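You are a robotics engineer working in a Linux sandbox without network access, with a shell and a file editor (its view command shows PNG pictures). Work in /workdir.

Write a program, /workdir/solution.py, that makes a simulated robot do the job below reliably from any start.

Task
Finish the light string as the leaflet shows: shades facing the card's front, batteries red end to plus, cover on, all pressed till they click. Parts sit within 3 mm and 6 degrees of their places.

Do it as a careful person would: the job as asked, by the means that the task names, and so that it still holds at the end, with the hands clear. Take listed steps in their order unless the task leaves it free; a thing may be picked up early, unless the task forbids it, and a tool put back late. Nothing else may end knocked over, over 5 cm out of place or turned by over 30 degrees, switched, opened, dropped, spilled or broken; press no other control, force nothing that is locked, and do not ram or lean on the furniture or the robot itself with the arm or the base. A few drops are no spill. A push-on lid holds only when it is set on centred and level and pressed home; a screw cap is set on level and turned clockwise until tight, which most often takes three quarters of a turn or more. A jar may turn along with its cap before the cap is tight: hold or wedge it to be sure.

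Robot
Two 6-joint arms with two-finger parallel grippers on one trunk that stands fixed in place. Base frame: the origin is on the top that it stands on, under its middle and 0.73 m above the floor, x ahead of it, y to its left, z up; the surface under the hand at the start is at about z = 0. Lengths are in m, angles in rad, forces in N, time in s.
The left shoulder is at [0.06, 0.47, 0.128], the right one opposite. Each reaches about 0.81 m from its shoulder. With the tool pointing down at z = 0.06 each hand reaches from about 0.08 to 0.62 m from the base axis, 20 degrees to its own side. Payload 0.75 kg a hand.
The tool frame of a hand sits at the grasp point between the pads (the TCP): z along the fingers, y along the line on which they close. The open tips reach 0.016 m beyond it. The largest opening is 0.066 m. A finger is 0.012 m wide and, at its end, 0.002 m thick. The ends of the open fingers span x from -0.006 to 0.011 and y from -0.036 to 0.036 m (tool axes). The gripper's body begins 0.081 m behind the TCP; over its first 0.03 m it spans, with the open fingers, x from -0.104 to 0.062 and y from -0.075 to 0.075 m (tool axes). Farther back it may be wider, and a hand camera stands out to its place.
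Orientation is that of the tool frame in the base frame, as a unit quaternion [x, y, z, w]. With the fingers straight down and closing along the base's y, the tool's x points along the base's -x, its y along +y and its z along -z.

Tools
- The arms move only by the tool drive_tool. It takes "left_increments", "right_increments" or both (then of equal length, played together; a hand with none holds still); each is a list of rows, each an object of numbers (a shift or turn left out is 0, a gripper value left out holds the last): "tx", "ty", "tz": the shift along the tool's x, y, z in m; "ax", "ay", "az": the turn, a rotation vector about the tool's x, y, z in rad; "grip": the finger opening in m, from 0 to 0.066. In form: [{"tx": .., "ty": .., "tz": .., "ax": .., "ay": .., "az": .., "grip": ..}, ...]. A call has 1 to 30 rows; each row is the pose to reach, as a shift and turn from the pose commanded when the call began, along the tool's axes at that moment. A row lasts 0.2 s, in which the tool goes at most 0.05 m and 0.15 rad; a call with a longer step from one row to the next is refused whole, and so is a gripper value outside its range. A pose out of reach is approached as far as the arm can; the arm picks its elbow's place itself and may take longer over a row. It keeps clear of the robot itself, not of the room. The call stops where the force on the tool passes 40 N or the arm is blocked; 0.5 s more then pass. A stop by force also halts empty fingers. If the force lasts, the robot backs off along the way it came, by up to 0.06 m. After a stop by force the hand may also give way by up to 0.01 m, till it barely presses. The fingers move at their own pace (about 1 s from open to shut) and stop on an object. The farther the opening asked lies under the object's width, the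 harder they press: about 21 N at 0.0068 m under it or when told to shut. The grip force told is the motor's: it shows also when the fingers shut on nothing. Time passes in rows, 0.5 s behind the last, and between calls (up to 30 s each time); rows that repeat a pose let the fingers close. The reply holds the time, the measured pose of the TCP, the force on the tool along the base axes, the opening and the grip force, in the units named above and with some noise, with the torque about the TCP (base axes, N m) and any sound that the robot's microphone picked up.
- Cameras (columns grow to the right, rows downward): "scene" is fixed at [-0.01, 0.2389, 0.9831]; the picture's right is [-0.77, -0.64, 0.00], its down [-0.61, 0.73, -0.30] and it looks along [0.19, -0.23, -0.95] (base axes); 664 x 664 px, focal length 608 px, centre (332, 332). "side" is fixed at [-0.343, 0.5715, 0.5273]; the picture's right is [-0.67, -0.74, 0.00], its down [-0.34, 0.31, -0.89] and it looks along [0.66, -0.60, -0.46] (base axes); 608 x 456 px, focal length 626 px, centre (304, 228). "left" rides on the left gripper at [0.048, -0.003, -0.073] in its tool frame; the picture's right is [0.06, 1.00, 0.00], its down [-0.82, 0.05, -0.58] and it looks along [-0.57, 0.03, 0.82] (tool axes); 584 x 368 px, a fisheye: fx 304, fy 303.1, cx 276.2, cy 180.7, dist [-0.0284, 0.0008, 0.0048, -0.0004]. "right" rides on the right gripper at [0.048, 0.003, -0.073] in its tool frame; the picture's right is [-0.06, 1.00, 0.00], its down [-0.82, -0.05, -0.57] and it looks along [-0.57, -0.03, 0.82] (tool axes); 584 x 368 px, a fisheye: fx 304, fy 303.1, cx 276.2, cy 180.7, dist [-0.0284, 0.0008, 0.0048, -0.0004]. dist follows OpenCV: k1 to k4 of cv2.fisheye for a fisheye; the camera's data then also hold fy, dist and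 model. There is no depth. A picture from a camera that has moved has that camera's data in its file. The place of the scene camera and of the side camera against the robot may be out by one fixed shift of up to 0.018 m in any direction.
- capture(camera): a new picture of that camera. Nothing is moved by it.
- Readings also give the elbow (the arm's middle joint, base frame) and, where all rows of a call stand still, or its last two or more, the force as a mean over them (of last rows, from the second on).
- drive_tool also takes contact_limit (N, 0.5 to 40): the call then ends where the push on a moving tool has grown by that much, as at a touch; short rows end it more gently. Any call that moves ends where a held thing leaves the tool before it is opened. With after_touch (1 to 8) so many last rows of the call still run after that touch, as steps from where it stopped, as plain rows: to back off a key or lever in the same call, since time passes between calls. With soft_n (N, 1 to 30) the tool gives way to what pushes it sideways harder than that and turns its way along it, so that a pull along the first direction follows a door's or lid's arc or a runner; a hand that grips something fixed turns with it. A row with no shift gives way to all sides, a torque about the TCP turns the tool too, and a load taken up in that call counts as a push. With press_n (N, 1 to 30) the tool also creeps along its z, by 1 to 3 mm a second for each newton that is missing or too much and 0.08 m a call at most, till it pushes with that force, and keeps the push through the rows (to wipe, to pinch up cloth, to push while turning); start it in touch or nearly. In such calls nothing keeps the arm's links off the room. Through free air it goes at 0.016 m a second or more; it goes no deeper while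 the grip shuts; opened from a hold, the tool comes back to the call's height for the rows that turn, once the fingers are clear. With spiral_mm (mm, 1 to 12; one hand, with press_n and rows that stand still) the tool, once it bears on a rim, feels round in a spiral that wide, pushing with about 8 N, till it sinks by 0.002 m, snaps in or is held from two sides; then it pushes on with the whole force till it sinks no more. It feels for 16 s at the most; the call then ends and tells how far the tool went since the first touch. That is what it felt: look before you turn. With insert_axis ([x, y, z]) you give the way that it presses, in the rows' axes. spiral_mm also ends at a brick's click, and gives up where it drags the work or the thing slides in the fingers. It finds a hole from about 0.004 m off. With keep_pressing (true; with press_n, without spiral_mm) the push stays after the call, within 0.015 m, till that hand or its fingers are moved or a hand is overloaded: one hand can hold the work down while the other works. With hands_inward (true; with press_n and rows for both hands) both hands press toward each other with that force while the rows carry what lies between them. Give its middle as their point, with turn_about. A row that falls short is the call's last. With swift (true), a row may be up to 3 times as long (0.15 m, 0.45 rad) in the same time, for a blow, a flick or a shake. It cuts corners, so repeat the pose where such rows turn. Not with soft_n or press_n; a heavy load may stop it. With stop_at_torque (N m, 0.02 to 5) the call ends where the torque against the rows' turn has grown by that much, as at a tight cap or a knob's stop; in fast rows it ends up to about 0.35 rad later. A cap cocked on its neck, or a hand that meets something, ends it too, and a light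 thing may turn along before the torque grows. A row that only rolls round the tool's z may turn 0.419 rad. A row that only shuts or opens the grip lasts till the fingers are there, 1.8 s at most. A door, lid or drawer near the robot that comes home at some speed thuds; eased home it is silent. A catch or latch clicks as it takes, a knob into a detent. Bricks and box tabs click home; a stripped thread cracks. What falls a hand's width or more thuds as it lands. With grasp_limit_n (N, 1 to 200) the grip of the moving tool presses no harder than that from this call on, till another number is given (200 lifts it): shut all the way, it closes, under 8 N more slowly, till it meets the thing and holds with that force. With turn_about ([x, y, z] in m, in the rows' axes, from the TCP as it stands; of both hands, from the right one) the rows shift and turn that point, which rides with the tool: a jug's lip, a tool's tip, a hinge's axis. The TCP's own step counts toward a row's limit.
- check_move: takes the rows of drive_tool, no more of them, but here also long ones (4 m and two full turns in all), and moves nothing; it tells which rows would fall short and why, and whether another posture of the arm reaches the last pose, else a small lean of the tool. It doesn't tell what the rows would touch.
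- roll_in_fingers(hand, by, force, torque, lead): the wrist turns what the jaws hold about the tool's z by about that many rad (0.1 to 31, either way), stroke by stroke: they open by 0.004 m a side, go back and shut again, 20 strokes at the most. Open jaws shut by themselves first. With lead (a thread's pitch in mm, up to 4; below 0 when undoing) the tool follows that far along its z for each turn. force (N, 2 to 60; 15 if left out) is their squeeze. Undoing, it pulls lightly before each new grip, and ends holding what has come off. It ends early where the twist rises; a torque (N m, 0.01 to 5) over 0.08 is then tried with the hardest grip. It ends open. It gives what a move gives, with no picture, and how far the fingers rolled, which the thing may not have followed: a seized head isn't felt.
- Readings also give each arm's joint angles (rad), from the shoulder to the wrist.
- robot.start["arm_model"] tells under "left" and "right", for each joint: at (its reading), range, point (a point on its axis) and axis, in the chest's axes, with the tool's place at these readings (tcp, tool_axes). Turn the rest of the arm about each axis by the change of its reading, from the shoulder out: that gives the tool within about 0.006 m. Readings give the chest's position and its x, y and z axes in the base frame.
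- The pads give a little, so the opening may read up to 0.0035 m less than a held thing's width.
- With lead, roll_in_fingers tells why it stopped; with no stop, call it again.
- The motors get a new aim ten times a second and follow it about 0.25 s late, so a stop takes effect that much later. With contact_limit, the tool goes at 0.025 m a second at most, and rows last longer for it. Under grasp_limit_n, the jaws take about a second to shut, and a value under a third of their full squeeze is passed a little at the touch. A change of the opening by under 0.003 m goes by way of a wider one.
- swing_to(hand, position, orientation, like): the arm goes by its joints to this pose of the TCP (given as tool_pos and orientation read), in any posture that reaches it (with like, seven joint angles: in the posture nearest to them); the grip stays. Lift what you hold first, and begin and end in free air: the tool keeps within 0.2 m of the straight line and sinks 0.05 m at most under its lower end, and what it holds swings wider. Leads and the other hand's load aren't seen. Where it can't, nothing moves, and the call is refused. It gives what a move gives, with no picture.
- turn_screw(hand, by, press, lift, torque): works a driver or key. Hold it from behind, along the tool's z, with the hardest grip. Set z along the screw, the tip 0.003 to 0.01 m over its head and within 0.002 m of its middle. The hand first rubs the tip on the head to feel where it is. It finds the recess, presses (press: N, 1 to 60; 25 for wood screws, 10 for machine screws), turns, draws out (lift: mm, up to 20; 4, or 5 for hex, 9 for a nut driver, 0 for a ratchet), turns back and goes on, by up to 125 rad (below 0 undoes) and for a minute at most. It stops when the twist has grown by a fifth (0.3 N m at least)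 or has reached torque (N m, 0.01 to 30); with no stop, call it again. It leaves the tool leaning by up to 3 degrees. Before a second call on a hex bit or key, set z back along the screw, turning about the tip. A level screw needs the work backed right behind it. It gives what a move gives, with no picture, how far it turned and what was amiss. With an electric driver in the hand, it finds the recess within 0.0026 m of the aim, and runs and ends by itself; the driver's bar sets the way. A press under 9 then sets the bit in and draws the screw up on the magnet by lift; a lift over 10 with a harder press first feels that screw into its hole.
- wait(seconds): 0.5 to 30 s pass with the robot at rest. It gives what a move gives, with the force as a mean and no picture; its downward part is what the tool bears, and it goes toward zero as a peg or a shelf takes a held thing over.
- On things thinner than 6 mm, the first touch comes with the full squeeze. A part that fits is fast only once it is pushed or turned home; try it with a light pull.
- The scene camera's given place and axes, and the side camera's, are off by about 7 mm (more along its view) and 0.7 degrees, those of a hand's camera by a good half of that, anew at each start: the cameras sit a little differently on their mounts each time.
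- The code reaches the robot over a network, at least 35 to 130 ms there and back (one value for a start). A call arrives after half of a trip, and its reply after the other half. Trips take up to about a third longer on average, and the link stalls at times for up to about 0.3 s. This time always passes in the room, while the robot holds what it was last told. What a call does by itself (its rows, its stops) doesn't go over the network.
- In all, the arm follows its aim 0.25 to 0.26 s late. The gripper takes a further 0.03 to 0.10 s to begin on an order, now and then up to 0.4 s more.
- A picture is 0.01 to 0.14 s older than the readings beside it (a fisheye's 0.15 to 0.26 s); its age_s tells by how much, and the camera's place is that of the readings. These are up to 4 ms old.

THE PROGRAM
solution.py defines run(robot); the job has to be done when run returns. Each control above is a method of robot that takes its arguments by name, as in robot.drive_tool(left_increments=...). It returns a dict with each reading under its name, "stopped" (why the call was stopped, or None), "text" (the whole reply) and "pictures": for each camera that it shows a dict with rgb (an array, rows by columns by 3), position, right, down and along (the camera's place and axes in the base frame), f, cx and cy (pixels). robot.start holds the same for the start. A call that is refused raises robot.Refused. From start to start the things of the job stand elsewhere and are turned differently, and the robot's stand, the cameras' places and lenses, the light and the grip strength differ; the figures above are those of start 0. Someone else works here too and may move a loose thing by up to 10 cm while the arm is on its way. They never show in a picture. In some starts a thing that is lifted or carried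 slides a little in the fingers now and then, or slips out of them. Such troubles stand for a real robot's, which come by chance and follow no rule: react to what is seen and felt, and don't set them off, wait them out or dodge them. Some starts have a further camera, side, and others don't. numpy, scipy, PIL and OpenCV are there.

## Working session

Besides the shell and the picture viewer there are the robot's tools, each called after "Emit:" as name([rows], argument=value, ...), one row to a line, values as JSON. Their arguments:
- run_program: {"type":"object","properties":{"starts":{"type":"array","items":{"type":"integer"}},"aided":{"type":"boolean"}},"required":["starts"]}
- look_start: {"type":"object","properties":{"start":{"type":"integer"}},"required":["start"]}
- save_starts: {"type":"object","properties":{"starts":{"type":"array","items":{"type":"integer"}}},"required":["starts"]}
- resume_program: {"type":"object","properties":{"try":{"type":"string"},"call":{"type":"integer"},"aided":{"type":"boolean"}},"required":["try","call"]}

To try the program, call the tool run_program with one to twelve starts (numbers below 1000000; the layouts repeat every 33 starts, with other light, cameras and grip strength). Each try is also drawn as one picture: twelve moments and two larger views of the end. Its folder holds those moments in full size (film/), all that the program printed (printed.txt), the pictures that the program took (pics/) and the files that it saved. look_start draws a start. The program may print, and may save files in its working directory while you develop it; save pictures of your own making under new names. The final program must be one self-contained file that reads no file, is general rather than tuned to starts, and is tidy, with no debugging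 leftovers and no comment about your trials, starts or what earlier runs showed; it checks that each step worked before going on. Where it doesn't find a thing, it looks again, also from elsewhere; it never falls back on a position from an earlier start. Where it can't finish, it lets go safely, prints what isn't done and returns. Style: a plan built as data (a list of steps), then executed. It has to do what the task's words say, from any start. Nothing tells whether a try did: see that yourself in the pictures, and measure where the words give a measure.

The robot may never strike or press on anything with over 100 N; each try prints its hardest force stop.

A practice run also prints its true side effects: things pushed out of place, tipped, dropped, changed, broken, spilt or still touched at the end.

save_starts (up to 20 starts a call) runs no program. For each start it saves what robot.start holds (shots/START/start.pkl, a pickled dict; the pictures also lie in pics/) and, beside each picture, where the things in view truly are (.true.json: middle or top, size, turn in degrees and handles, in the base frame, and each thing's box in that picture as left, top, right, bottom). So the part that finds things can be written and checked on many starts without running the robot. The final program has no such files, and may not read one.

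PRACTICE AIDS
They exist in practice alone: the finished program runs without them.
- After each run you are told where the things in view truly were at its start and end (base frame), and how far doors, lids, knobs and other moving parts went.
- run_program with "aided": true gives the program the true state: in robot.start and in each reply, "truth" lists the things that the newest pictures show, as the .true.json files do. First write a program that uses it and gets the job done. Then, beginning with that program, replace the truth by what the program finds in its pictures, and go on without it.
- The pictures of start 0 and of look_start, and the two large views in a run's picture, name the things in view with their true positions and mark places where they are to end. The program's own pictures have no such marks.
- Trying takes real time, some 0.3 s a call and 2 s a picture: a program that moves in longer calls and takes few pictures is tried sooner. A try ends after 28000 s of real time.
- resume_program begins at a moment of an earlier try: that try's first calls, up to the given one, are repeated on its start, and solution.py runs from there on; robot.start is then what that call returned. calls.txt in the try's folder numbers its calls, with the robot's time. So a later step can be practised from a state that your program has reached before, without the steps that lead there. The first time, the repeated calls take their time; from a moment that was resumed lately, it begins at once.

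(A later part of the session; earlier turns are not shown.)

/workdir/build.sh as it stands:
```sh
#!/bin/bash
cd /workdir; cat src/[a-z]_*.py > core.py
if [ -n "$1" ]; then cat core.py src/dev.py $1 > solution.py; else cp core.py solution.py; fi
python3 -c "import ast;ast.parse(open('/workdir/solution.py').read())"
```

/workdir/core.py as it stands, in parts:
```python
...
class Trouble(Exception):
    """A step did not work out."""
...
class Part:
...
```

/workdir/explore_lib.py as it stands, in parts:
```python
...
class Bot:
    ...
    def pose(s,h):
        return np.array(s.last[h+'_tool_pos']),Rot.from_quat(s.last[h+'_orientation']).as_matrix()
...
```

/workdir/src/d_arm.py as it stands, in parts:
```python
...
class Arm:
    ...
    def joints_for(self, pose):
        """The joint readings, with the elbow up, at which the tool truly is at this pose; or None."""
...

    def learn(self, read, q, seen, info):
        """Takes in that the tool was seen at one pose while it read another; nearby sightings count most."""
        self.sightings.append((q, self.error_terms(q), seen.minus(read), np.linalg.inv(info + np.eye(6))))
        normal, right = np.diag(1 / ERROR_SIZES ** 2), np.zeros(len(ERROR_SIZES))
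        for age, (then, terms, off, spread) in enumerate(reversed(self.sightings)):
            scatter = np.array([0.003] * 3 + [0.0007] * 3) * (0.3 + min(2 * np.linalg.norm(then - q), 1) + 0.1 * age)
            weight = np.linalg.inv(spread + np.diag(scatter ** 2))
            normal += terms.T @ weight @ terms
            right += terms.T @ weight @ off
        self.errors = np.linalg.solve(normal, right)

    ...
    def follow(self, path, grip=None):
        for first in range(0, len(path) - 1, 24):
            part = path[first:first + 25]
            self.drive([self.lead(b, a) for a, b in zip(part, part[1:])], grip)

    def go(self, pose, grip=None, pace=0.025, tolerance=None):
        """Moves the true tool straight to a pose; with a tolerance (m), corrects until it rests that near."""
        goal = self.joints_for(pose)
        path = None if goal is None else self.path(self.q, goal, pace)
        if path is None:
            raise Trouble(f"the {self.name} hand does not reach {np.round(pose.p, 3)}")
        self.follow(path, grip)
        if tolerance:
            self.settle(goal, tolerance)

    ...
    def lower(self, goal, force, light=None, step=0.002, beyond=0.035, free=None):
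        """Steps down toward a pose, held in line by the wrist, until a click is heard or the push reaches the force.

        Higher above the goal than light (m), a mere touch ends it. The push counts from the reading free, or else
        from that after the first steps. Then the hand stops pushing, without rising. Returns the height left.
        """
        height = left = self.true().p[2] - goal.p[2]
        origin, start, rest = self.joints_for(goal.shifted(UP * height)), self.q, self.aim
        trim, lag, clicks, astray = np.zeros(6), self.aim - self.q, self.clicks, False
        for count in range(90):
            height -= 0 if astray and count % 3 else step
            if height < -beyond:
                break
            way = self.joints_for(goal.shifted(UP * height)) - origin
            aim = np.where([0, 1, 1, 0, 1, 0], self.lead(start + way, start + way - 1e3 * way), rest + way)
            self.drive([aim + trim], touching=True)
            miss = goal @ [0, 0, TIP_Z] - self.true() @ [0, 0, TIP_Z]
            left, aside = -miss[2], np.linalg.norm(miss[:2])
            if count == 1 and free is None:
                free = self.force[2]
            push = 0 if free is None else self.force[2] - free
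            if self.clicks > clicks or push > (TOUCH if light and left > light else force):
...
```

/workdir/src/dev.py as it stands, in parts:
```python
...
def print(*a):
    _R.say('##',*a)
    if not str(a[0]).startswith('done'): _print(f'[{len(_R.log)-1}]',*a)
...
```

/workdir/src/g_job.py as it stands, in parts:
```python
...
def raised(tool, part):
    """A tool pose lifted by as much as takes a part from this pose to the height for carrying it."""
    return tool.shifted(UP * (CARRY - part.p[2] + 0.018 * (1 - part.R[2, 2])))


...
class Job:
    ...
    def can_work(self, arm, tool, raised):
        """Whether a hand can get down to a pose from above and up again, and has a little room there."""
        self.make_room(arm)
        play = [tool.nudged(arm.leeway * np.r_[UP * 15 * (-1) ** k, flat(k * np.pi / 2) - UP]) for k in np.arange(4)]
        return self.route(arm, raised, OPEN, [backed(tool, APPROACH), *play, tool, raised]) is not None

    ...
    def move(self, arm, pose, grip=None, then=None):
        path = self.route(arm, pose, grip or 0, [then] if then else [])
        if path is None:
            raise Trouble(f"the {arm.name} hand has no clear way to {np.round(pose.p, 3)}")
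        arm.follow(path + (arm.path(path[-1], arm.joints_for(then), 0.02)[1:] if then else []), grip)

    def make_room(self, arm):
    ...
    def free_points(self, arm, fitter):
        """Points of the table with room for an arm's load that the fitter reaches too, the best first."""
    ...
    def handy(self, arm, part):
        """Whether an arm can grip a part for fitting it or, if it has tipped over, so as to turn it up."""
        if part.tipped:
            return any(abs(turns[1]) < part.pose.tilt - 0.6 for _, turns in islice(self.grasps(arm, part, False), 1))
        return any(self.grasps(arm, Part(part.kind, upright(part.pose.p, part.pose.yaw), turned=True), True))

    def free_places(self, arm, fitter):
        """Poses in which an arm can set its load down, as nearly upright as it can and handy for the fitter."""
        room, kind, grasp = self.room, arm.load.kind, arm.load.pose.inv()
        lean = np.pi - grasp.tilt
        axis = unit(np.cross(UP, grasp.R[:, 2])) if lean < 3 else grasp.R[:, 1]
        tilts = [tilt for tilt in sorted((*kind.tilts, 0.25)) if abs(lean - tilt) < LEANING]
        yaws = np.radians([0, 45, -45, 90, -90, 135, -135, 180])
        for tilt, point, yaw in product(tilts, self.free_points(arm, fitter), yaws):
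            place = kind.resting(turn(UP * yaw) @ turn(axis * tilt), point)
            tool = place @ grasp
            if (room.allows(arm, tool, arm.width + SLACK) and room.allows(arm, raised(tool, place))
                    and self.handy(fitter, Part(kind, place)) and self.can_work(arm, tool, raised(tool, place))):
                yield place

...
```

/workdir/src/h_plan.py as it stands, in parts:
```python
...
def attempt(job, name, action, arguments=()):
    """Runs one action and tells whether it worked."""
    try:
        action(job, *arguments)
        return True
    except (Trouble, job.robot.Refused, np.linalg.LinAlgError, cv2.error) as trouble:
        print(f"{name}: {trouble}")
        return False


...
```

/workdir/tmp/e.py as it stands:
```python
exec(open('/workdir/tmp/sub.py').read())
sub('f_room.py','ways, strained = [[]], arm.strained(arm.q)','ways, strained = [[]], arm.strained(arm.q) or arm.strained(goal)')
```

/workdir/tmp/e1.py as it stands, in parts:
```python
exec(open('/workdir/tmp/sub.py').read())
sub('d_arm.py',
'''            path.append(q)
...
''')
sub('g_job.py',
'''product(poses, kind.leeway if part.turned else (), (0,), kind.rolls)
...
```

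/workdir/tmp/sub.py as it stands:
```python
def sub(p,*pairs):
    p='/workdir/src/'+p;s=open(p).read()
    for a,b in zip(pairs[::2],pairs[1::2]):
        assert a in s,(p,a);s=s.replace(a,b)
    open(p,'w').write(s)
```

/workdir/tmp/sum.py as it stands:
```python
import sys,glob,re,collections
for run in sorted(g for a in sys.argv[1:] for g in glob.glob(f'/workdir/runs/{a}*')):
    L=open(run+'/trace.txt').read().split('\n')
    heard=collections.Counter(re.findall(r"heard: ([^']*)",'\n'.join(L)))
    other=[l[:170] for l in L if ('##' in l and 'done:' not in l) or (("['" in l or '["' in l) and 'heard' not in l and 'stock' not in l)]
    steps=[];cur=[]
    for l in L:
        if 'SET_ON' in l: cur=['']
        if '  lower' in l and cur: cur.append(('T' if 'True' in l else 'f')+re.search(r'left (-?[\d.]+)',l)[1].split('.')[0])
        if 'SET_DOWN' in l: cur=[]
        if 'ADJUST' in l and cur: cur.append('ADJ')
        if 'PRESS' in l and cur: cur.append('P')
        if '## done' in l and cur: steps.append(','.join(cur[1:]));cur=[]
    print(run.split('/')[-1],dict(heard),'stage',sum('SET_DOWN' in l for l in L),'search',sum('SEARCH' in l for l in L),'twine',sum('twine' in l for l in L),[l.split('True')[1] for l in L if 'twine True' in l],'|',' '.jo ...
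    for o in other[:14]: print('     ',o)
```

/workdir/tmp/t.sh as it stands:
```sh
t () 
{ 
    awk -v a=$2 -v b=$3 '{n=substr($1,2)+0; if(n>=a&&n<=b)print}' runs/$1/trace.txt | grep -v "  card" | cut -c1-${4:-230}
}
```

View /workdir/tmp/a.png

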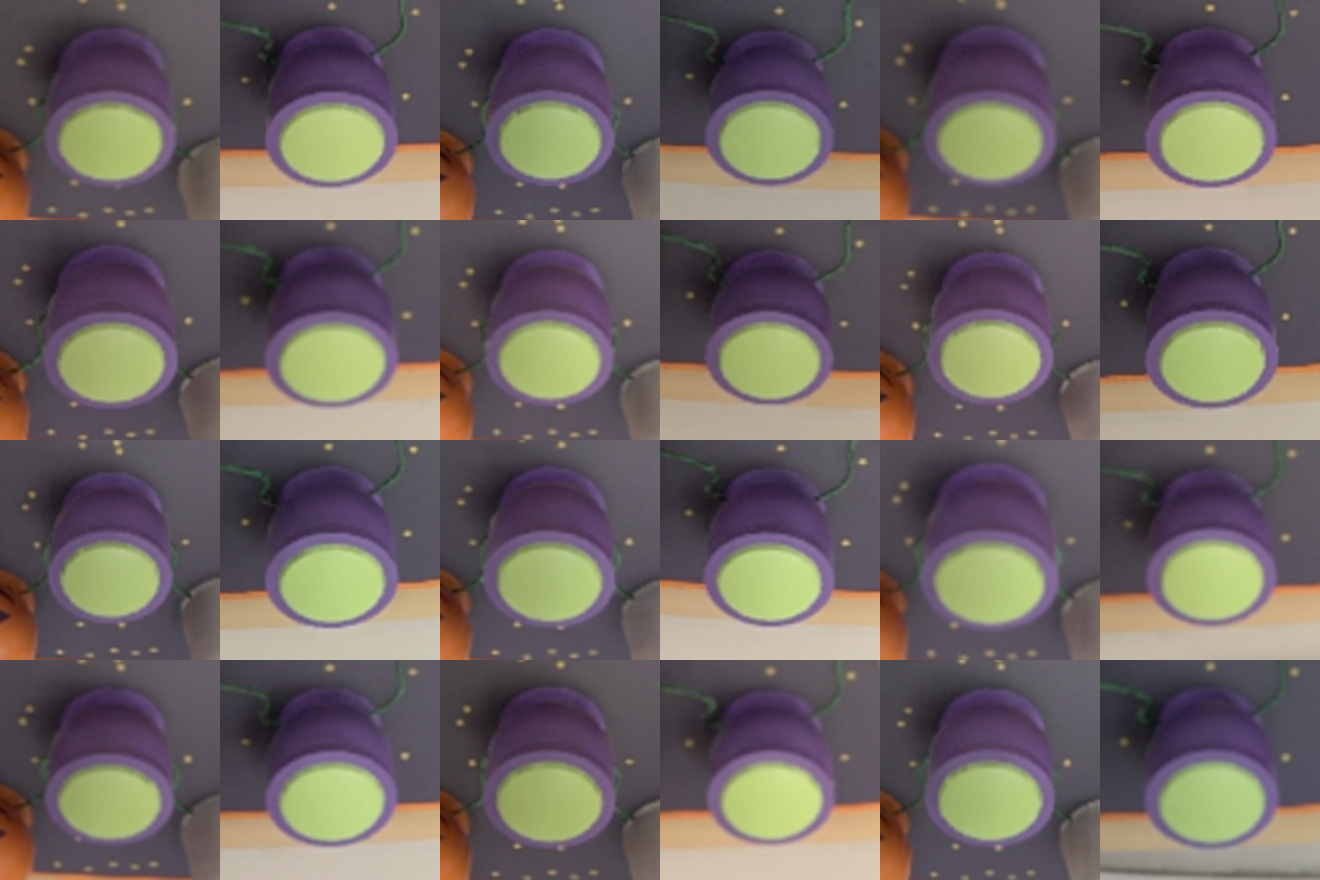

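```bash
cd /workdir
grep -h "##" runs/02[0-9]_*/trace.txt runs/03*_*/trace.txt | grep -v "done:" | sed 's/^\[[0-9]*\] ## //; s/^[^:]*: //; s/\[.*//; s/left\|right/X/; s/pumpkin\|ghost\|cauldron\|battery\|cover/P/' | sort | uniq -c | sort -rn | head -30; grep -l Traceback runs/0[23]*/printed.txt
```

```text
    102 FORCED drop at 
     18 no loose P is to be seen
     17 fit the P
     16 fit the front P
     15 the X hand was stopped: out of reach
     14 the P cannot be gripped where it is
     14 fit the rear P
     12 fit a P on bulb 6
     12 fit a P on bulb 3
     11 the P could not be taken up
      9 fit a P on bulb 5
      8 see that the card lies in its holder
      6 the X hand has no clear way to 
      6 displace
      5 the P is not in the fingers as it should be
      5 fit a P on bulb 2
      4 the card is not in view
      4 the X hand has no way up
      3 the X hand does not reach 
      3 the P does not go onto its place
      2 the card does not lie in its holder
      2 the X hand was stopped: stopped in row 3 (right hand): the held thing left the tool; the commanded pose is now the measured one
      2 the X hand was stopped: stopped in row 1 (right hand): the held thing left the tool; the commanded pose is now the measured one
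      2 the P does not sit X
      2 fit a P on bulb 4
      2 fit a P on bulb 1
      1 the X hand was stopped: stopped in row 4 (right hand): the force on the tool passed its limit at 46 N (the readings are from after the stop); the commanded pose is now the measured one
      1 the X hand was stopped: stopped in row 4 (right hand): the force on the tool passed its limit at 44 N (the readings are from after the stop); the commanded pose is now the measured one
      1 the X hand was stopped: stopped in row 3 (right hand): the force on the tool passed its limit at 42 N (the readings are from after the stop); the commanded pose is now the measured one
      1 the X hand was stopped: stopped in row 3 (left hand): the force on the tool passed its limit at 41 N (the readings are from after the stop); the commanded pose is now the measured one
runs/023_start39/printed.txt
```

```bash
cd /workdir; python3 - <<'EOF'
exec(open('/workdir/tmp/sub.py').read())
sub('g_job.py','''as nearly upright as it can and handy for the fitter."""''','''as nearly upright as it can; first those handy for the fitter."""''',
'''"""Poses in which an arm can set its load down, as nearly''','''"""Poses in which an arm can set its load down, as''',
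'''        for tilt, point, yaw in product(tilts, self.free_points(arm, fitter), yaws):
''','''        for choosy, tilt, point, yaw in product((True, False), tilts, self.free_points(arm, fitter), yaws):
''','''                    and self.handy(fitter, Part(kind, place)) and self.can_work(arm, tool, raised(tool, place))):
''','''                    and (not choosy or self.handy(fitter, Part(kind, place)))
                    and self.can_work(arm, tool, raised(tool, place))):
''')
sub('d_arm.py','''    def learn(self, read, q, seen, info):''','''    def reach(self, pose):
        """The same for a pose that the hand has to get to."""
        q = self.joints_for(pose)
        if q is None:
            raise Trouble(f"the {self.name} hand does not reach {np.round(pose.p, 3)}")
        return q

    def learn(self, read, q, seen, info):''',
'''        goal = self.joints_for(pose)
        path = None if goal is None else self.path(self.q, goal, pace)
        if path is None:
            raise Trouble(f"the {self.name} hand does not reach {np.round(pose.p, 3)}")
''','''        goal = self.reach(pose)
        path = self.path(self.q, goal, pace)
        if path is None:
            raise Trouble(f"the {self.name} hand has no straight way to {np.round(pose.p, 3)}")
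''','''origin, start, rest = self.joints_for(goal''','''origin, start, rest = self.reach(goal''',
'''way = self.joints_for(goal.shifted''','''way = self.reach(goal.shifted''')
sub('g_job.py','''        arm.follow(path + (arm.path(path[-1], arm.joints_for(then), 0.02)[1:] if then else []), grip)
''','''        onward = arm.path(path[-1], arm.reach(then), 0.02) if then else path[-1:]
        if onward is None:
            raise Trouble(f"the {arm.name} hand has no straight way to {np.round(then.p, 3)}")
        arm.follow(path + onward[1:], grip)
''')
sub('h_plan.py','''    """Runs one action and tells whether it worked."""''','''    """Runs one action and tells whether it worked; no failure may keep the hands from being made free."""''',
'''    except (Trouble, job.robot.Refused, np.linalg.LinAlgError, cv2.error) as trouble:''','''    except Exception as trouble:''')
EOF
grep -n "Poses in which an arm can set" src/g_job.py; awk 'length>120 {print FILENAME":"FNR": "$0}' src/[a-h]_*.py
cat > exp/none.py <<'EOF'
def attempt(job, name, action, arguments=()):
    try:
        action(job, *arguments)
        return True
    except Exception as trouble:
        print(f"{name}: {trouble}")
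        if not isinstance(trouble, Trouble): print(_tb.format_exc()[-900:])
        return False
EOF
./build.sh exp/none.py; python3 -c "import core"; rm -rf keep/src_033; cp -r src keep/src_033
```

```text
412:        """Poses in which an arm can set its load down, as upright as it can; first those handy for the fitter."""
```

Emit:
run_program(starts=[3012,3013,3014,3015,3016,3017,3018,3019,3020,3021,3022,3023])

```text
start 3012: the program ran to its end; ended at 698 s after 597 calls; force stops 0; side effects: none; picture: runs/033_start3012/film.png
truly, at the start (base frame, m): pumpkin shade middle [0.035, 0.214, 0.02], turned -66.0 degrees; ghost shade middle [0.123, -0.214, 0.022], turned -166.0 degrees; cauldron shade middle [0.071, 0.297, 0.017], turned -58.0 degrees; pumpkin shade middle [0.311, -0.341, 0.02], turned -91.0 degrees; ghost shade middle [0.188, 0.366, 0.022], turned -71.0 degrees; cauldron shade middle [0.23, 0.307, 0.017], turned -85.0 degrees; battery middle [0.237, -0.237, 0.011], turned -90.0 degrees; battery middle [0.278, -0.233, 0.011], turned -89.0 degrees; battery cover middle [0.134, -0.328, 0.011], turned 32.0 degrees; light string card middle [0.225, 0.04, 0.024], turned -90.0 degrees; ball of twine middle [0.215, 0.473, 0.036], turned -80.0 degrees; leaflet middle [0.549, 0.083, 0.133], turned -84.0 degrees
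truly, at the end (base frame, m): pumpkin shade middle [0.204, 0.2, 0.036], turned -89.0 degrees; ghost shade middle [0.204, 0.016, 0.038], turned -89.0 degrees; cauldron shade middle [0.204, 0.108, 0.033], turned 31.0 degrees; pumpkin shade middle [0.248, 0.062, 0.036], turned -90.0 degrees; ghost shade middle [0.248, 0.154, 0.038], turned -90.0 degrees; cauldron shade middle [0.248, -0.03, 0.033], turned -86.0 degrees; battery middle [0.241, -0.098, 0.021], turned -90.0 degrees; battery middle [0.211, -0.098, 0.022], turned -90.0 degrees; battery cover middle [0.226, -0.098, 0.034], turned -90.0 degrees; ball of twine middle [0.215, 0.473, 0.036], turned -80.0 degrees
calls 598 pics 56 cpu 20

start 3013: the program ran to its end; ended at 641 s after 563 calls; force stops 0; side effects: none; picture: runs/033_start3013/film.png
truly, at the start (base frame, m): pumpkin shade middle [0.105, 0.201, 0.02], turned -35.0 degrees; ghost shade middle [0.217, -0.259, 0.022], turned -27.0 degrees; cauldron shade middle [0.177, 0.223, 0.017], turned -117.0 degrees; pumpkin shade middle [0.233, -0.399, 0.02], turned -102.0 degrees; ghost shade middle [0.325, 0.233, 0.022], turned -48.0 degrees; cauldron shade middle [0.414, 0.19, 0.017], turned -61.0 degrees; battery middle [0.287, -0.287, 0.011], turned -90.0 degrees; battery middle [0.327, -0.287, 0.011], turned -90.0 degrees; battery cover middle [0.133, -0.266, 0.011], turned -60.0 degrees; leaflet middle [0.478, -0.091, 0.133], turned -99.0 degrees; light string card middle [0.275, -0.01, 0.024], turned -90.0 degrees; ball of twine middle [0.234, 0.445, 0.036], turned -99.0 degrees
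truly, at the end (base frame, m): pumpkin shade middle [0.253, 0.15, 0.036], turned -89.0 degrees; ghost shade middle [0.253, -0.034, 0.038], turned -89.0 degrees; cauldron shade middle [0.253, 0.058, 0.033], turned -117.0 degrees; pumpkin shade middle [0.297, 0.012, 0.036], turned -90.0 degrees; ghost shade middle [0.297, 0.104, 0.038], turned -90.0 degrees; cauldron shade middle [0.297, -0.08, 0.033], turned -90.0 degrees; battery middle [0.29, -0.148, 0.021], turned -89.0 degrees; battery middle [0.327, -0.287, 0.011], turned -90.0 degrees; battery cover middle [0.133, -0.266, 0.011], turned -60.0 degrees; ball of twine middle [0.234, 0.445, 0.036], turned -99.0 degrees; leaflet middle [0.478, -0.091, 0.133], turned -99.0 degrees
[457] fit the front battery: the battery cannot be gripped where it is
[479] fit the front battery: the battery cannot be gripped where it is
[501] fit the front battery: the battery cannot be gripped where it is
[523] fit the front battery: the battery cannot be gripped where it is
[545] fit the front battery: the battery cannot be gripped where it is
[563] NOT DONE: fit the front battery
[563] NOT DONE: fit the cover
[563] NOT DONE: see that the card lies in its holder
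calls 564 pics 74 cpu 41

start 3014: the program ran to its end; ended at 1081 s after 834 calls; force stops 0; side effects: none; picture: runs/033_start3014/film.png
truly, at the start (base frame, m): pumpkin shade middle [0.145, 0.152, 0.02], turned -63.0 degrees; ghost shade middle [0.214, -0.263, 0.022], turned 37.0 degrees; cauldron shade middle [0.209, 0.356, 0.017], turned 158.0 degrees; pumpkin shade middle [0.462, -0.238, 0.02], turned 154.0 degrees; ghost shade middle [0.381, 0.318, 0.022], turned -83.0 degrees; cauldron shade middle [0.177, 0.251, 0.017], turned -87.0 degrees; battery middle [0.287, -0.287, 0.011], turned -90.0 degrees; battery middle [0.327, -0.287, 0.011], turned -90.0 degrees; battery cover middle [0.121, -0.264, 0.011], turned -109.0 degrees; light string card middle [0.275, -0.01, 0.024], turned -90.0 degrees; leaflet middle [0.499, 0.042, 0.133], turned -75.0 degrees; ball of twine middle [0.236, 0.447, 0.036], turned -92.0 degrees
truly, at the end (base frame, m): pumpkin shade middle [0.252, 0.15, 0.036], turned -90.0 degrees; ghost shade middle [0.252, -0.034, 0.038], turned -89.0 degrees; cauldron shade middle [0.252, 0.058, 0.033], turned 173.0 degrees; pumpkin shade middle [0.296, 0.011, 0.036], turned -90.0 degrees; ghost shade middle [0.296, 0.103, 0.038], turned -90.0 degrees; cauldron shade middle [0.296, -0.081, 0.033], turned -82.0 degrees; battery middle [0.289, -0.149, 0.022], turned -90.0 degrees; battery middle [0.259, -0.148, 0.021], turned -89.0 degrees; battery cover middle [0.274, -0.148, 0.034], turned 90.0 degrees; ball of twine middle [0.236, 0.447, 0.036], turned -92.0 degrees
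[163] fit a ghost on bulb 2: the left hand was stopped: stopped in row 1 (left hand): the held thing left the tool; the commanded pose is now the measured one
calls 835 pics 77 cpu 58

start 3015: the program ran to its end; ended at 973 s after 770 calls; force stops 0; side effects: none; picture: runs/033_start3015/film.png
truly, at the start (base frame, m): pumpkin shade middle [0.047, 0.198, 0.02], turned -69.0 degrees; ghost shade middle [0.038, -0.175, 0.022], turned 172.0 degrees; cauldron shade middle [0.297, 0.294, 0.017], turned -97.0 degrees; pumpkin shade middle [0.206, -0.352, 0.02], turned -101.0 degrees; ghost shade middle [0.191, 0.412, 0.022], turned 45.0 degrees; cauldron shade middle [0.35, 0.224, 0.017], turned -74.0 degrees; battery middle [0.237, -0.237, 0.011], turned -90.0 degrees; battery middle [0.277, -0.237, 0.011], turned -90.0 degrees; battery cover middle [0.11, -0.336, 0.011], turned -102.0 degrees; ball of twine middle [0.208, 0.502, 0.036], turned -110.0 degrees; leaflet middle [0.508, 0.091, 0.133], turned -90.0 degrees; light string card middle [0.225, 0.04, 0.024], turned -90.0 degrees
truly, at the end (base frame, m): pumpkin shade middle [0.202, 0.2, 0.036], turned -90.0 degrees; ghost shade middle [0.202, 0.016, 0.038], turned -89.0 degrees; cauldron shade middle [0.202, 0.108, 0.033], turned -97.0 degrees; pumpkin shade middle [0.246, 0.062, 0.036], turned -90.0 degrees; ghost shade middle [0.246, 0.154, 0.038], turned -90.0 degrees; cauldron shade middle [0.246, -0.03, 0.033], turned -119.0 degrees; battery middle [0.239, -0.098, 0.022], turned -90.0 degrees; battery middle [0.209, -0.098, 0.022], turned -91.0 degrees; battery cover middle [0.224, -0.098, 0.034], turned -90.0 degrees; ball of twine middle [0.208, 0.502, 0.036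], turned -110.0 degrees; leaflet middle [0.508, 0.091, 0.133], turned -90.0 degrees
[676] see that the card lies in its holder: the card is not in view
[695] see that the card lies in its holder: the card is not in view
[714] see that the card lies in its holder: the card is not in view
[733] see that the card lies in its holder: the card is not in view
[752] see that the card lies in its holder: the card is not in view
[770] NOT DONE: see that the card lies in its holder
calls 771 pics 90 cpu 32

start 3016: the program ran to its end; ended at 695 s after 611 calls; force stops 0; side effects: none; picture: runs/033_start3016/film.png
truly, at the start (base frame, m): pumpkin shade middle [0.126, 0.091, 0.02], turned -89.0 degrees; ghost shade middle [0.218, -0.327, 0.022], turned -140.0 degrees; cauldron shade middle [0.222, 0.233, 0.017], turned -63.0 degrees; pumpkin shade middle [0.289, -0.463, 0.02], turned -113.0 degrees; ghost shade middle [0.332, 0.227, 0.022], turned -36.0 degrees; cauldron shade middle [0.4, 0.183, 0.017], turned -102.0 degrees; battery middle [0.287, -0.337, 0.011], turned -90.0 degrees; battery middle [0.329, -0.343, 0.011], turned -89.0 degrees; battery cover middle [0.118, -0.345, 0.011], turned -176.0 degrees; leaflet middle [0.531, -0.199, 0.133], turned -91.0 degrees; light string card middle [0.275, -0.06, 0.024], turned -90.0 degrees; ball of twine middle [0.23, 0.4, 0.036], turned -84.0 degrees
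truly, at the end (base frame, m): pumpkin shade middle [0.254, 0.1, 0.036], turned -90.0 degrees; ghost shade middle [0.254, -0.084, 0.038], turned -90.0 degrees; cauldron shade middle [0.254, 0.008, 0.033], turned -64.0 degrees; pumpkin shade middle [0.298, -0.038, 0.036], turned -90.0 degrees; ghost shade middle [0.298, 0.054, 0.038], turned -90.0 degrees; cauldron shade middle [0.298, -0.13, 0.033], turned -101.0 degrees; battery middle [0.291, -0.198, 0.021], turned -91.0 degrees; battery middle [0.261, -0.198, 0.021], turned -90.0 degrees; battery cover middle [0.276, -0.198, 0.034], turned -90.0 degrees; ball of twine middle [0.23, 0.4, 0.036], turned -84.0 degrees; leaflet middle [0.531, -0.199, 0.133], turned -91.0 degrees; light string card middle [0.276, -0.06, 0.024], turned -90.0 degrees
calls 612 pics 59 cpu 18

start 3017: the program ran to its end; ended at 670 s after 601 calls; force stops 0; side effects: none; picture: runs/033_start3017/film.png
truly, at the start (base frame, m): pumpkin shade middle [0.104, 0.152, 0.02], turned -50.0 degrees; ghost shade middle [0.192, -0.246, 0.022], turned -148.0 degrees; cauldron shade middle [0.204, 0.349, 0.017], turned -104.0 degrees; pumpkin shade middle [0.371, -0.403, 0.02], turned 23.0 degrees; ghost shade middle [0.365, 0.25, 0.022], turned 172.0 degrees; cauldron shade middle [0.23, 0.256, 0.017], turned -106.0 degrees; battery middle [0.287, -0.287, 0.011], turned -90.0 degrees; battery middle [0.327, -0.287, 0.011], turned -90.0 degrees; battery cover middle [0.233, -0.408, 0.011], turned -59.0 degrees; light string card middle [0.275, -0.01, 0.024], turned -90.0 degrees; ball of twine middle [0.207, 0.444, 0.036], turned -95.0 degrees; leaflet middle [0.539, -0.102, 0.133], turned -84.0 degrees
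truly, at the end (base frame, m): pumpkin shade middle [0.254, 0.149, 0.036], turned -90.0 degrees; ghost shade middle [0.254, -0.035, 0.038], turned -90.0 degrees; cauldron shade middle [0.254, 0.057, 0.033], turned -58.0 degrees; pumpkin shade middle [0.298, 0.011, 0.036], turned -90.0 degrees; ghost shade middle [0.298, 0.103, 0.038], turned -90.0 degrees; cauldron shade middle [0.298, -0.081, 0.033], turned -106.0 degrees; battery middle [0.291, -0.149, 0.022], turned -91.0 degrees; battery middle [0.261, -0.149, 0.021], turned -91.0 degrees; battery cover middle [0.276, -0.149, 0.034], turned -90.0 degrees; ball of twine middle [0.207, 0.444, 0.036], turned -95.0 degrees
calls 602 pics 57 cpu 18

start 3018: the program ran to its end; ended at 900 s after 743 calls; force stops 0; side effects: none; picture: runs/033_start3018/film.png
truly, at the start (base frame, m): pumpkin shade middle [0.031, 0.274, 0.02], turned 153.0 degrees; ghost shade middle [0.056, -0.142, 0.022], turned -145.0 degrees; cauldron shade middle [0.14, 0.344, 0.017], turned 129.0 degrees; pumpkin shade middle [0.332, -0.295, 0.02], turned -94.0 degrees; ghost shade middle [0.273, 0.317, 0.022], turned -92.0 degrees; cauldron shade middle [0.121, 0.209, 0.017], turned -85.0 degrees; battery middle [0.236, -0.238, 0.011], turned -91.0 degrees; battery middle [0.277, -0.237, 0.011], turned -90.0 degrees; battery cover middle [0.076, -0.25, 0.011], turned -110.0 degrees; ball of twine middle [0.227, 0.506, 0.036], turned -93.0 degrees; leaflet middle [0.436, 0.11, 0.133], turned -88.0 degrees
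truly, at the end (base frame, m): pumpkin shade middle [0.203, 0.2, 0.036], turned -89.0 degrees; ghost shade middle [0.203, 0.016, 0.038], turned -91.0 degrees; cauldron shade middle [0.203, 0.108, 0.033], turned -170.0 degrees; pumpkin shade middle [0.247, 0.062, 0.036], turned -90.0 degrees; ghost shade middle [0.247, 0.154, 0.038], turned -90.0 degrees; cauldron shade middle [0.247, -0.03, 0.033], turned -85.0 degrees; battery middle [0.241, -0.098, 0.022], turned -90.0 degrees; battery middle [0.211, -0.098, 0.021], turned -90.0 degrees; battery cover middle [0.225, -0.098, 0.034], turned 90.0 degrees; ball of twine middle [0.227, 0.506, 0.036], turned -93.0 degrees; leaflet middle [0.436, 0.11, 0.133], turned -88.0 degrees
calls 744 pics 70 cpu 27

start 3019: the program ran to its end; ended at 745 s after 635 calls; force stops 0; side effects: none; picture: runs/033_start3019/film.png
truly, at the start (base frame, m): pumpkin shade middle [0.115, 0.281, 0.02], turned -105.0 degrees; ghost shade middle [0.174, -0.202, 0.022], turned -79.0 degrees; cauldron shade middle [0.223, 0.364, 0.017], turned -98.0 degrees; pumpkin shade middle [0.419, -0.332, 0.02], turned -111.0 degrees; ghost shade middle [0.306, 0.354, 0.022], turned -98.0 degrees; cauldron shade middle [0.213, 0.288, 0.017], turned 76.0 degrees; battery middle [0.287, -0.237, 0.011], turned -90.0 degrees; battery middle [0.327, -0.237, 0.011], turned -90.0 degrees; battery cover middle [0.17, -0.353, 0.011], turned -51.0 degrees; light string card middle [0.275, 0.04, 0.024], turned -90.0 degrees; ball of twine middle [0.257, 0.488, 0.036], turned -81.0 degrees; leaflet middle [0.603, 0.024, 0.133], turned -86.0 degrees
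truly, at the end (base frame, m): pumpkin shade middle [0.253, 0.2, 0.036], turned -90.0 degrees; ghost shade middle [0.253, 0.016, 0.038], turned -89.0 degrees; cauldron shade middle [0.253, 0.108, 0.033], turned -68.0 degrees; pumpkin shade middle [0.297, 0.063, 0.036], turned -90.0 degrees; ghost shade middle [0.297, 0.155, 0.038], turned -90.0 degrees; cauldron shade middle [0.297, -0.029, 0.033], turned 77.0 degrees; battery middle [0.29, -0.097, 0.021], turned -90.0 degrees; battery middle [0.261, -0.098, 0.022], turned -90.0 degrees; battery cover middle [0.275, -0.098, 0.034], turned -90.0 degrees; ball of twine middle [0.257, 0.488, 0.036], turned -81.0 degrees
calls 636 pics 57 cpu 19

start 3020: the program ran to its end; ended at 671 s after 638 calls; force stops 0; side effects: none; picture: runs/033_start3020/film.png
truly, at the start (base frame, m): pumpkin shade middle [0.141, 0.183, 0.02], turned -108.0 degrees; ghost shade middle [0.115, -0.183, 0.022], turned -46.0 degrees; cauldron shade middle [0.231, 0.178, 0.017], turned -80.0 degrees; pumpkin shade middle [0.325, -0.429, 0.02], turned -83.0 degrees; ghost shade middle [0.377, 0.278, 0.022], turned -59.0 degrees; cauldron shade middle [0.164, 0.097, 0.017], turned -57.0 degrees; battery middle [0.287, -0.337, 0.011], turned -90.0 degrees; battery middle [0.327, -0.337, 0.011], turned -90.0 degrees; battery cover middle [0.205, -0.459, 0.011], turned -51.0 degrees; light string card middle [0.275, -0.06, 0.024], turned -90.0 degrees; leaflet middle [0.593, 0.011, 0.133], turned -97.0 degrees; ball of twine middle [0.21, 0.404, 0.036], turned -72.0 degrees
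truly, at the end (base frame, m): pumpkin shade middle [0.253, 0.1, 0.036], turned -90.0 degrees; ghost shade middle [0.253, -0.084, 0.038], turned -89.0 degrees; cauldron shade middle [0.253, 0.008, 0.033], turned -19.0 degrees; pumpkin shade middle [0.297, -0.038, 0.036], turned -90.0 degrees; ghost shade middle [0.297, 0.054, 0.038], turned -90.0 degrees; cauldron shade middle [0.297, -0.13, 0.033], turned -12.0 degrees; battery middle [0.291, -0.198, 0.021], turned -91.0 degrees; battery middle [0.261, -0.198, 0.022], turned -90.0 degrees; battery cover middle [0.276, -0.198, 0.034], turned 90.0 degrees; ball of twine middle [0.21, 0.404, 0.036], turned -72.0 degrees
calls 639 pics 56 cpu 21

start 3021: the program ran to its end; ended at 715 s after 609 calls; force stops 0; side effects: none; picture: runs/033_start3021/film.png
truly, at the start (base frame, m): pumpkin shade middle [0.038, 0.256, 0.02], turned 50.0 degrees; ghost shade middle [0.075, -0.151, 0.022], turned -145.0 degrees; cauldron shade middle [0.166, 0.286, 0.017], turned -89.0 degrees; pumpkin shade middle [0.356, -0.324, 0.02], turned 71.0 degrees; ghost shade middle [0.27, 0.36, 0.022], turned -39.0 degrees; cauldron shade middle [0.234, 0.276, 0.017], turned -114.0 degrees; battery middle [0.237, -0.237, 0.011], turned -90.0 degrees; battery middle [0.277, -0.237, 0.011], turned -90.0 degrees; battery cover middle [0.12, -0.309, 0.011], turned -85.0 degrees; leaflet middle [0.473, 0.107, 0.133], turned -76.0 degrees; ball of twine middle [0.21, 0.502, 0.036], turned -76.0 degrees; light string card middle [0.225, 0.04, 0.024], turned -90.0 degrees
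truly, at the end (base frame, m): pumpkin shade middle [0.203, 0.2, 0.036], turned -90.0 degrees; ghost shade middle [0.203, 0.016, 0.038], turned -90.0 degrees; cauldron shade middle [0.203, 0.108, 0.033], turned -89.0 degrees; pumpkin shade middle [0.247, 0.062, 0.036], turned -90.0 degrees; ghost shade middle [0.247, 0.154, 0.038], turned -91.0 degrees; cauldron shade middle [0.247, -0.03, 0.033], turned -57.0 degrees; battery middle [0.24, -0.098, 0.022], turned -90.0 degrees; battery middle [0.21, -0.098, 0.021], turned -91.0 degrees; battery cover middle [0.224, -0.098, 0.034], turned 90.0 degrees; ball of twine middle [0.21, 0.502, 0.036], turned -76.0 degrees; leaflet middle [0.473, 0.107, 0.133], turned -76.0 degrees
calls 610 pics 60 cpu 20

start 3022: the program ran to its end; ended at 980 s after 866 calls; force stops 0; side effects: none; picture: runs/033_start3022/film.png
truly, at the start (base frame, m): pumpkin shade middle [0.084, 0.206, 0.02], turned -105.0 degrees; ghost shade middle [0.101, -0.169, 0.022], turned -90.0 degrees; cauldron shade middle [0.144, 0.356, 0.017], turned -81.0 degrees; pumpkin shade middle [0.346, -0.357, 0.02], turned -127.0 degrees; ghost shade middle [0.224, 0.403, 0.022], turned -67.0 degrees; cauldron shade middle [0.339, 0.274, 0.017], turned -78.0 degrees; battery middle [0.237, -0.237, 0.011], turned -90.0 degrees; battery middle [0.277, -0.237, 0.011], turned -90.0 degrees; battery cover middle [0.094, -0.342, 0.011], turned -28.0 degrees; leaflet middle [0.49, 0.036, 0.133], turned -86.0 degrees; light string card middle [0.225, 0.04, 0.024], turned -90.0 degrees; ball of twine middle [0.232, 0.533, 0.036], turned -88.0 degrees
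truly, at the end (base frame, m): pumpkin shade middle [0.203, 0.2, 0.036], turned -89.0 degrees; ghost shade middle [0.203, 0.016, 0.038], turned -90.0 degrees; cauldron shade middle [0.203, 0.108, 0.033], turned -21.0 degrees; pumpkin shade middle [0.247, 0.062, 0.036], turned -90.0 degrees; ghost shade middle [0.247, 0.154, 0.038], turned -90.0 degrees; cauldron shade middle [0.247, -0.03, 0.033], turned -94.0 degrees; battery middle [0.241, -0.098, 0.021], turned -90.0 degrees; battery middle [0.211, -0.098, 0.022], turned -91.0 degrees; battery cover middle [0.225, -0.098, 0.034], turned 90.0 degrees; ball of twine middle [0.232, 0.533, 0.036], turned -88.0 degrees
[262] fit a cauldron on bulb 3: the left hand was stopped: out of reach
[741] fit the cover: the cover does not go onto its place
calls 867 pics 79 cpu 27

start 3023: the program ran to its end; ended at 873 s after 736 calls; force stops 0; side effects: none; picture: runs/033_start3023/film.png
truly, at the start (base frame, m): pumpkin shade middle [0.06, 0.234, 0.02], turned -87.0 degrees; ghost shade middle [0.057, -0.176, 0.022], turned -105.0 degrees; cauldron shade middle [0.141, 0.334, 0.017], turned -117.0 degrees; pumpkin shade middle [0.321, -0.348, 0.02], turned -151.0 degrees; ghost shade middle [0.241, 0.406, 0.022], turned -64.0 degrees; cauldron shade middle [0.261, 0.304, 0.017], turned -88.0 degrees; battery middle [0.237, -0.237, 0.011], turned -90.0 degrees; battery middle [0.277, -0.237, 0.011], turned -90.0 degrees; battery cover middle [0.155, -0.336, 0.011], turned -83.0 degrees; light string card middle [0.225, 0.04, 0.024], turned -90.0 degrees; ball of twine middle [0.217, 0.496, 0.036], turned -121.0 degrees; leaflet middle [0.473, 0.151, 0.133], turned -85.0 degrees
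truly, at the end (base frame, m): pumpkin shade middle [0.203, 0.201, 0.036], turned -89.0 degrees; ghost shade middle [0.203, 0.017, 0.038], turned -90.0 degrees; cauldron shade middle [0.203, 0.109, 0.033], turned -119.0 degrees; pumpkin shade middle [0.247, 0.063, 0.036], turned -90.0 degrees; ghost shade middle [0.247, 0.155, 0.038], turned -90.0 degrees; cauldron shade middle [0.247, -0.029, 0.033], turned -72.0 degrees; battery middle [0.24, -0.097, 0.021], turned -91.0 degrees; battery middle [0.21, -0.097, 0.021], turned -90.0 degrees; battery cover middle [0.225, -0.097, 0.034], turned 90.0 degrees; ball of twine middle [0.217, 0.496, 0.036], turned -121.0 degrees; leaflet middle [0.473, 0.151, 0.133], turned -85.0 degrees
[428] fit the rear battery: the right hand was stopped: stopped in row 1 (right hand): the held thing left the tool; the commanded pose is now the measured one
calls 737 pics 69 cpu 28
```

```bash
cd /workdir; python3 tmp/sum.py 033 | cut -c1-170; . tmp/t.sh; t 033_start3013 0 8 200 | grep -v card; t 033_start3013 370 460 170 | grep -v "  card"; grep -B2 -m1 "not in view" runs/033_start3015/trace.txt; head -3 runs/033_start3015/trace.txt; grep -h -B1 "CARD SHIFTS" runs/03[23]_*/trace.txt | grep card | awk '{printf "%s ",$3}'
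```

```text
033_start3012 {'snap': 9} stage 1 search 0 twine 1 [' [223.4 485.9   0. ]'] | T0 T-0 T1 T0 T-0 T0 f3,P,T-0 f4,P,T0 T-0
033_start3013 {'snap': 7} stage 1 search 5 twine 1 [' [223.4 443.    0. ]'] | T0 T-0 T0 T0 T-0 T0 f4,P,T-0
      [457] ## fit the front battery: the battery cannot be gripped where it is
      [479] ## fit the front battery: the battery cannot be gripped where it is
      [501] ## fit the front battery: the battery cannot be gripped where it is
      [523] ## fit the front battery: the battery cannot be gripped where it is
      [545] ## fit the front battery: the battery cannot be gripped where it is
      [563] ## NOT DONE: fit the front battery
      [563] ## NOT DONE: fit the cover
      [563] ## NOT DONE: see that the card lies in its holder
033_start3014 {'snap': 9} stage 4 search 1 twine 1 [' [233.1 451.3   0. ]'] | T-0 T0 T0 T0 T1 T0 f2,P,T-0 f7,P,T-1 f7,f6,T-0
      [163]     ['stopped in row 1 (left hand): the held thing left the tool; the commanded pose is now the measured one']
      [163] ## fit a ghost on bulb 2: the left hand was stopped: stopped in row 1 (left hand): the held thing left the tool; the commanded pose is now the measured one
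033_start3015 {'snap': 9} stage 3 search 0 twine 1 [' [203.8 492.7   0. ]'] | T0 T0 T1 T1 T-0 T0 f4,P,T0 f3,P,T0 T0
      [676] ## see that the card lies in its holder: the card is not in view
      [695] ## see that the card lies in its holder: the card is not in view
      [714] ## see that the card lies in its holder: the card is not in view
      [733] ## see that the card lies in its holder: the card is not in view
      [752] ## see that the card lies in its holder: the card is not in view
      [770] ## NOT DONE: see that the card lies in its holder
033_start3016 {'snap': 9} stage 2 search 0 twine 1 [' [234.8 388.9   0. ]'] | T0 T0 T0 T0 T-0 T0 f3,P,T-1 f3,P,T-0 T0
033_start3017 {'snap': 9} stage 1 search 0 twine 1 [' [216.5 460.2   0. ]'] | T0 T0 T1 T1 T-0 T0 f3,P,T0 T-1 T0
033_start3018 {'snap': 9} stage 4 search 0 twine 1 [' [225.2 522.5   0. ]'] | T0 T0 T0 T-0 T-0 T-0 f1,P,T-0 f3,P,T-0 f6,T-0
033_start3019 {'snap': 9} stage 2 search 0 twine 1 [' [268.4 472.9   0. ]'] | T0 T0 T0 T1 T0 T0 f3,P,T1 f3,P,T1 T-0
033_start3020 {'snap': 9} stage 1 search 0 twine 1 [' [195.3 407.3   0. ]'] | T1 T0 T1 T0 T-0 T0 f3,P,T-0 f3,P,T-0 T0
033_start3021 {'snap': 9} stage 1 search 0 twine 1 [' [210.6 502.2   0. ]'] | T0 T0 T1 T0 T-0 T0 f3,P,T0 f3,P,T-0 T-0
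033_start3022 {'snap': 9} stage 2 search 0 twine 1 [' [237.3 507.3   0. ]'] | T0 T-0 T0 T1 T-0 T0 f3,P,T-0 f3,P,T0 f5,f1,P,T0
      [262]     ["left hand out of reach, approached as far as the arm can: row 8 (row 8: the arm would meet the robot's body; short by 0.002 m and 0.07 rad)"]
      [262] ## fit a cauldron on bulb 3: the left hand was stopped: out of reach
      [741] ## fit the cover: the cover does not go onto its place
033_start3023 {'snap': 9} stage 2 search 1 twine 1 [' [196.6 497.4   0. ]'] | T-0 T-0 T0 T1 T-0 T0 f4,P,T-0 f3,P,T-0 f6,f6,T-0
      [428]     ['stopped in row 1 (right hand): the held thing left the tool; the commanded pose is now the measured one']
      [428] ## fit the rear battery: the right hand was stopped: stopped in row 1 (right hand): the held thing left the tool; the commanded pose is now the measured one
[3] leaflet [377.2 -76.3   0. ] yaw -12.0 0.88
[3] stock [267. -10.] cov1.00@125,-268 cau0.98@167,222 cau0.98@405,192 bat0.98@281,-288 bat0.98@319,-288 pum0.97@225,-400 pum0.96@95,198 gho0.88@317,236 gho0.75@211,-260
[3] fingers right True [-3.9  1.7 -4.1  4.4  0.8 -0.5]
[371]     ['heard: snap']
[372]   lower True left 0.4 miss [-0.6 -0.4 -0.1] z [50.7 48.9 47.  45.7 41.8 41.  39.7 38.8 38.5] Fz [1.9 2.  1.3 1.1 1.9 1.4 2.1 2.2 2.2 0.8 1.7 2.5 1.5 1.3 1.1 1.5 2.6
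[373]   grip 0.0507 -> 0.0509 tool [292.4 -79.9  38.3] Fz 1.5
[374]   let go [289.3 -79.8  16.1] yaw 0.3
[377]    fit inspect cauldron share 0.91 moved [-7.4 10.2 -3.1 -0.5 -0.   0.1] at [289.  -80.3  16.1]
[377] INSPECT [ 0.   0.   0.  -0.5 -0.   0.1]
[377] ## done: fit a cauldron on bulb 6
[377] STUDY right battery [ 281.2 -288.3    4. ] yaw 0.0
[380]    locate True battery share 0.93 moved [-1.9  0.5  0.8 -0.7] at [ 281.7 -287.6    3.3] yaw -0.1
[381] PICK battery [ 281.7 -287.6    3.3] yaw -0.1 right [ 281.7 -287.6    3.3] yaw -0.1 [0. 0. 0. 0.]
[384]    locate True battery share 0.97 moved [ 3.  -1.3  0.5  0.5] at [ 280.4 -287.1    3.9] yaw 0.1
[397]   lower False left 0.5 miss [-0.2  0.  -0.5] z [24.5 23.1 21.1 19.7 19.7] Fz [1.5 2.1 2.4 7.5 6.7]
[398]   grip 0 -> 0.0129 tool [ 280.8 -289.9   21.1] Fz 6.2
[399] SET_ON right [ 282.7 -148.8   14.5] yaw 0.2 
[402]    load battery n 1 share 1.02 moved [-0.2 -8.6  6.7 -1.3 -0.2 -0.1] at [ 1.9 -0.2 16.7]
[407]    load battery n 1 share 1.03 moved [-0.  -3.6  1.9 -0.2 -0.   0.2] at [ 1.7 -0.2 16.9]
[424]   lower False left 4.0 miss [-0.3 -0.  -4. ] z [46.1 44.1 42.5 40.1 37.8 36.7 34.7 34.3 34.2] Fz [2.1 1.3 1.7 0.9 2.1 2.8 5.2 4.3 6.9 5.1]
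[425]   grip 0.022 -> 0.0217 tool [ 283.4 -151.4   34.6] Fz 1.1
[426]   let go [ 283.1 -149.4   18.5] yaw 0.2
[426] PRESS right   
[446]     ['heard: snap']
[447]   lower True left -0.9 miss [-0.2 -0.1  0.8] z [53.3 51.2 49.1 48.1 47.7 47.3 45.3 43.4 43.4] Fz [0.3 2.4 2.  2.9 1.6 4.5 5.4 8.6 7.1 9.1 3.3]
[451]    fit inspect battery share 0.85 moved [10.7  0.1  5.3  0.  -1.3 -2.3] at [ 282.8 -150.    12.2]
[451] INSPECT [ 0.   0.   5.3  0.  -1.3 -2.3]
[451] ## done: fit the rear battery
[451] STUDY right battery [ 319.2 -288.3    4. ] yaw 0.0
[454]    locate True battery share 0.98 moved [3.7 0.8 2.9 1.2] at [ 320.  -285.4    5.2] yaw 0.2
[454] UNBLOCK battery [ 320.  -285.4    5.2] yaw 0.2
[454] GIVE_UP battery [ 320.  -285.4    5.2] yaw 0.2
[454] SEARCH battery
[457] stock [267. -10.] cov1.00@125,-268 bat0.98@319,-288
[457] ## fit the front battery: the battery cannot be gripped where it is
[457] RECOVER
[673] ## done: fit the cover
[676]    card 25 [-0.8 -3.8 -1.5 -8.9 -4.5 15.9]
[676] ## see that the card lies in its holder: the card is not in view
[3]    card 262 [ 6.5  8.2 -4.8  7.5 -5.  -2.6]
[3] leaflet [413.3  86.4   0. ] yaw 0.0 0.99
[3] stock [223.  32.] pum0.99@205,-362 cov0.99@109,-346 pum0.98@45,190 cau0.94@293,286 cau0.94@349,218 gho0.88@187,406 gho0.69@37,-182 bat0.60@237,-248 bat0.53@277,-248
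248 104 254 196 264 282 213 207 255 134 197 264 154 91 212 72 159 233 210 102 129 148 
```

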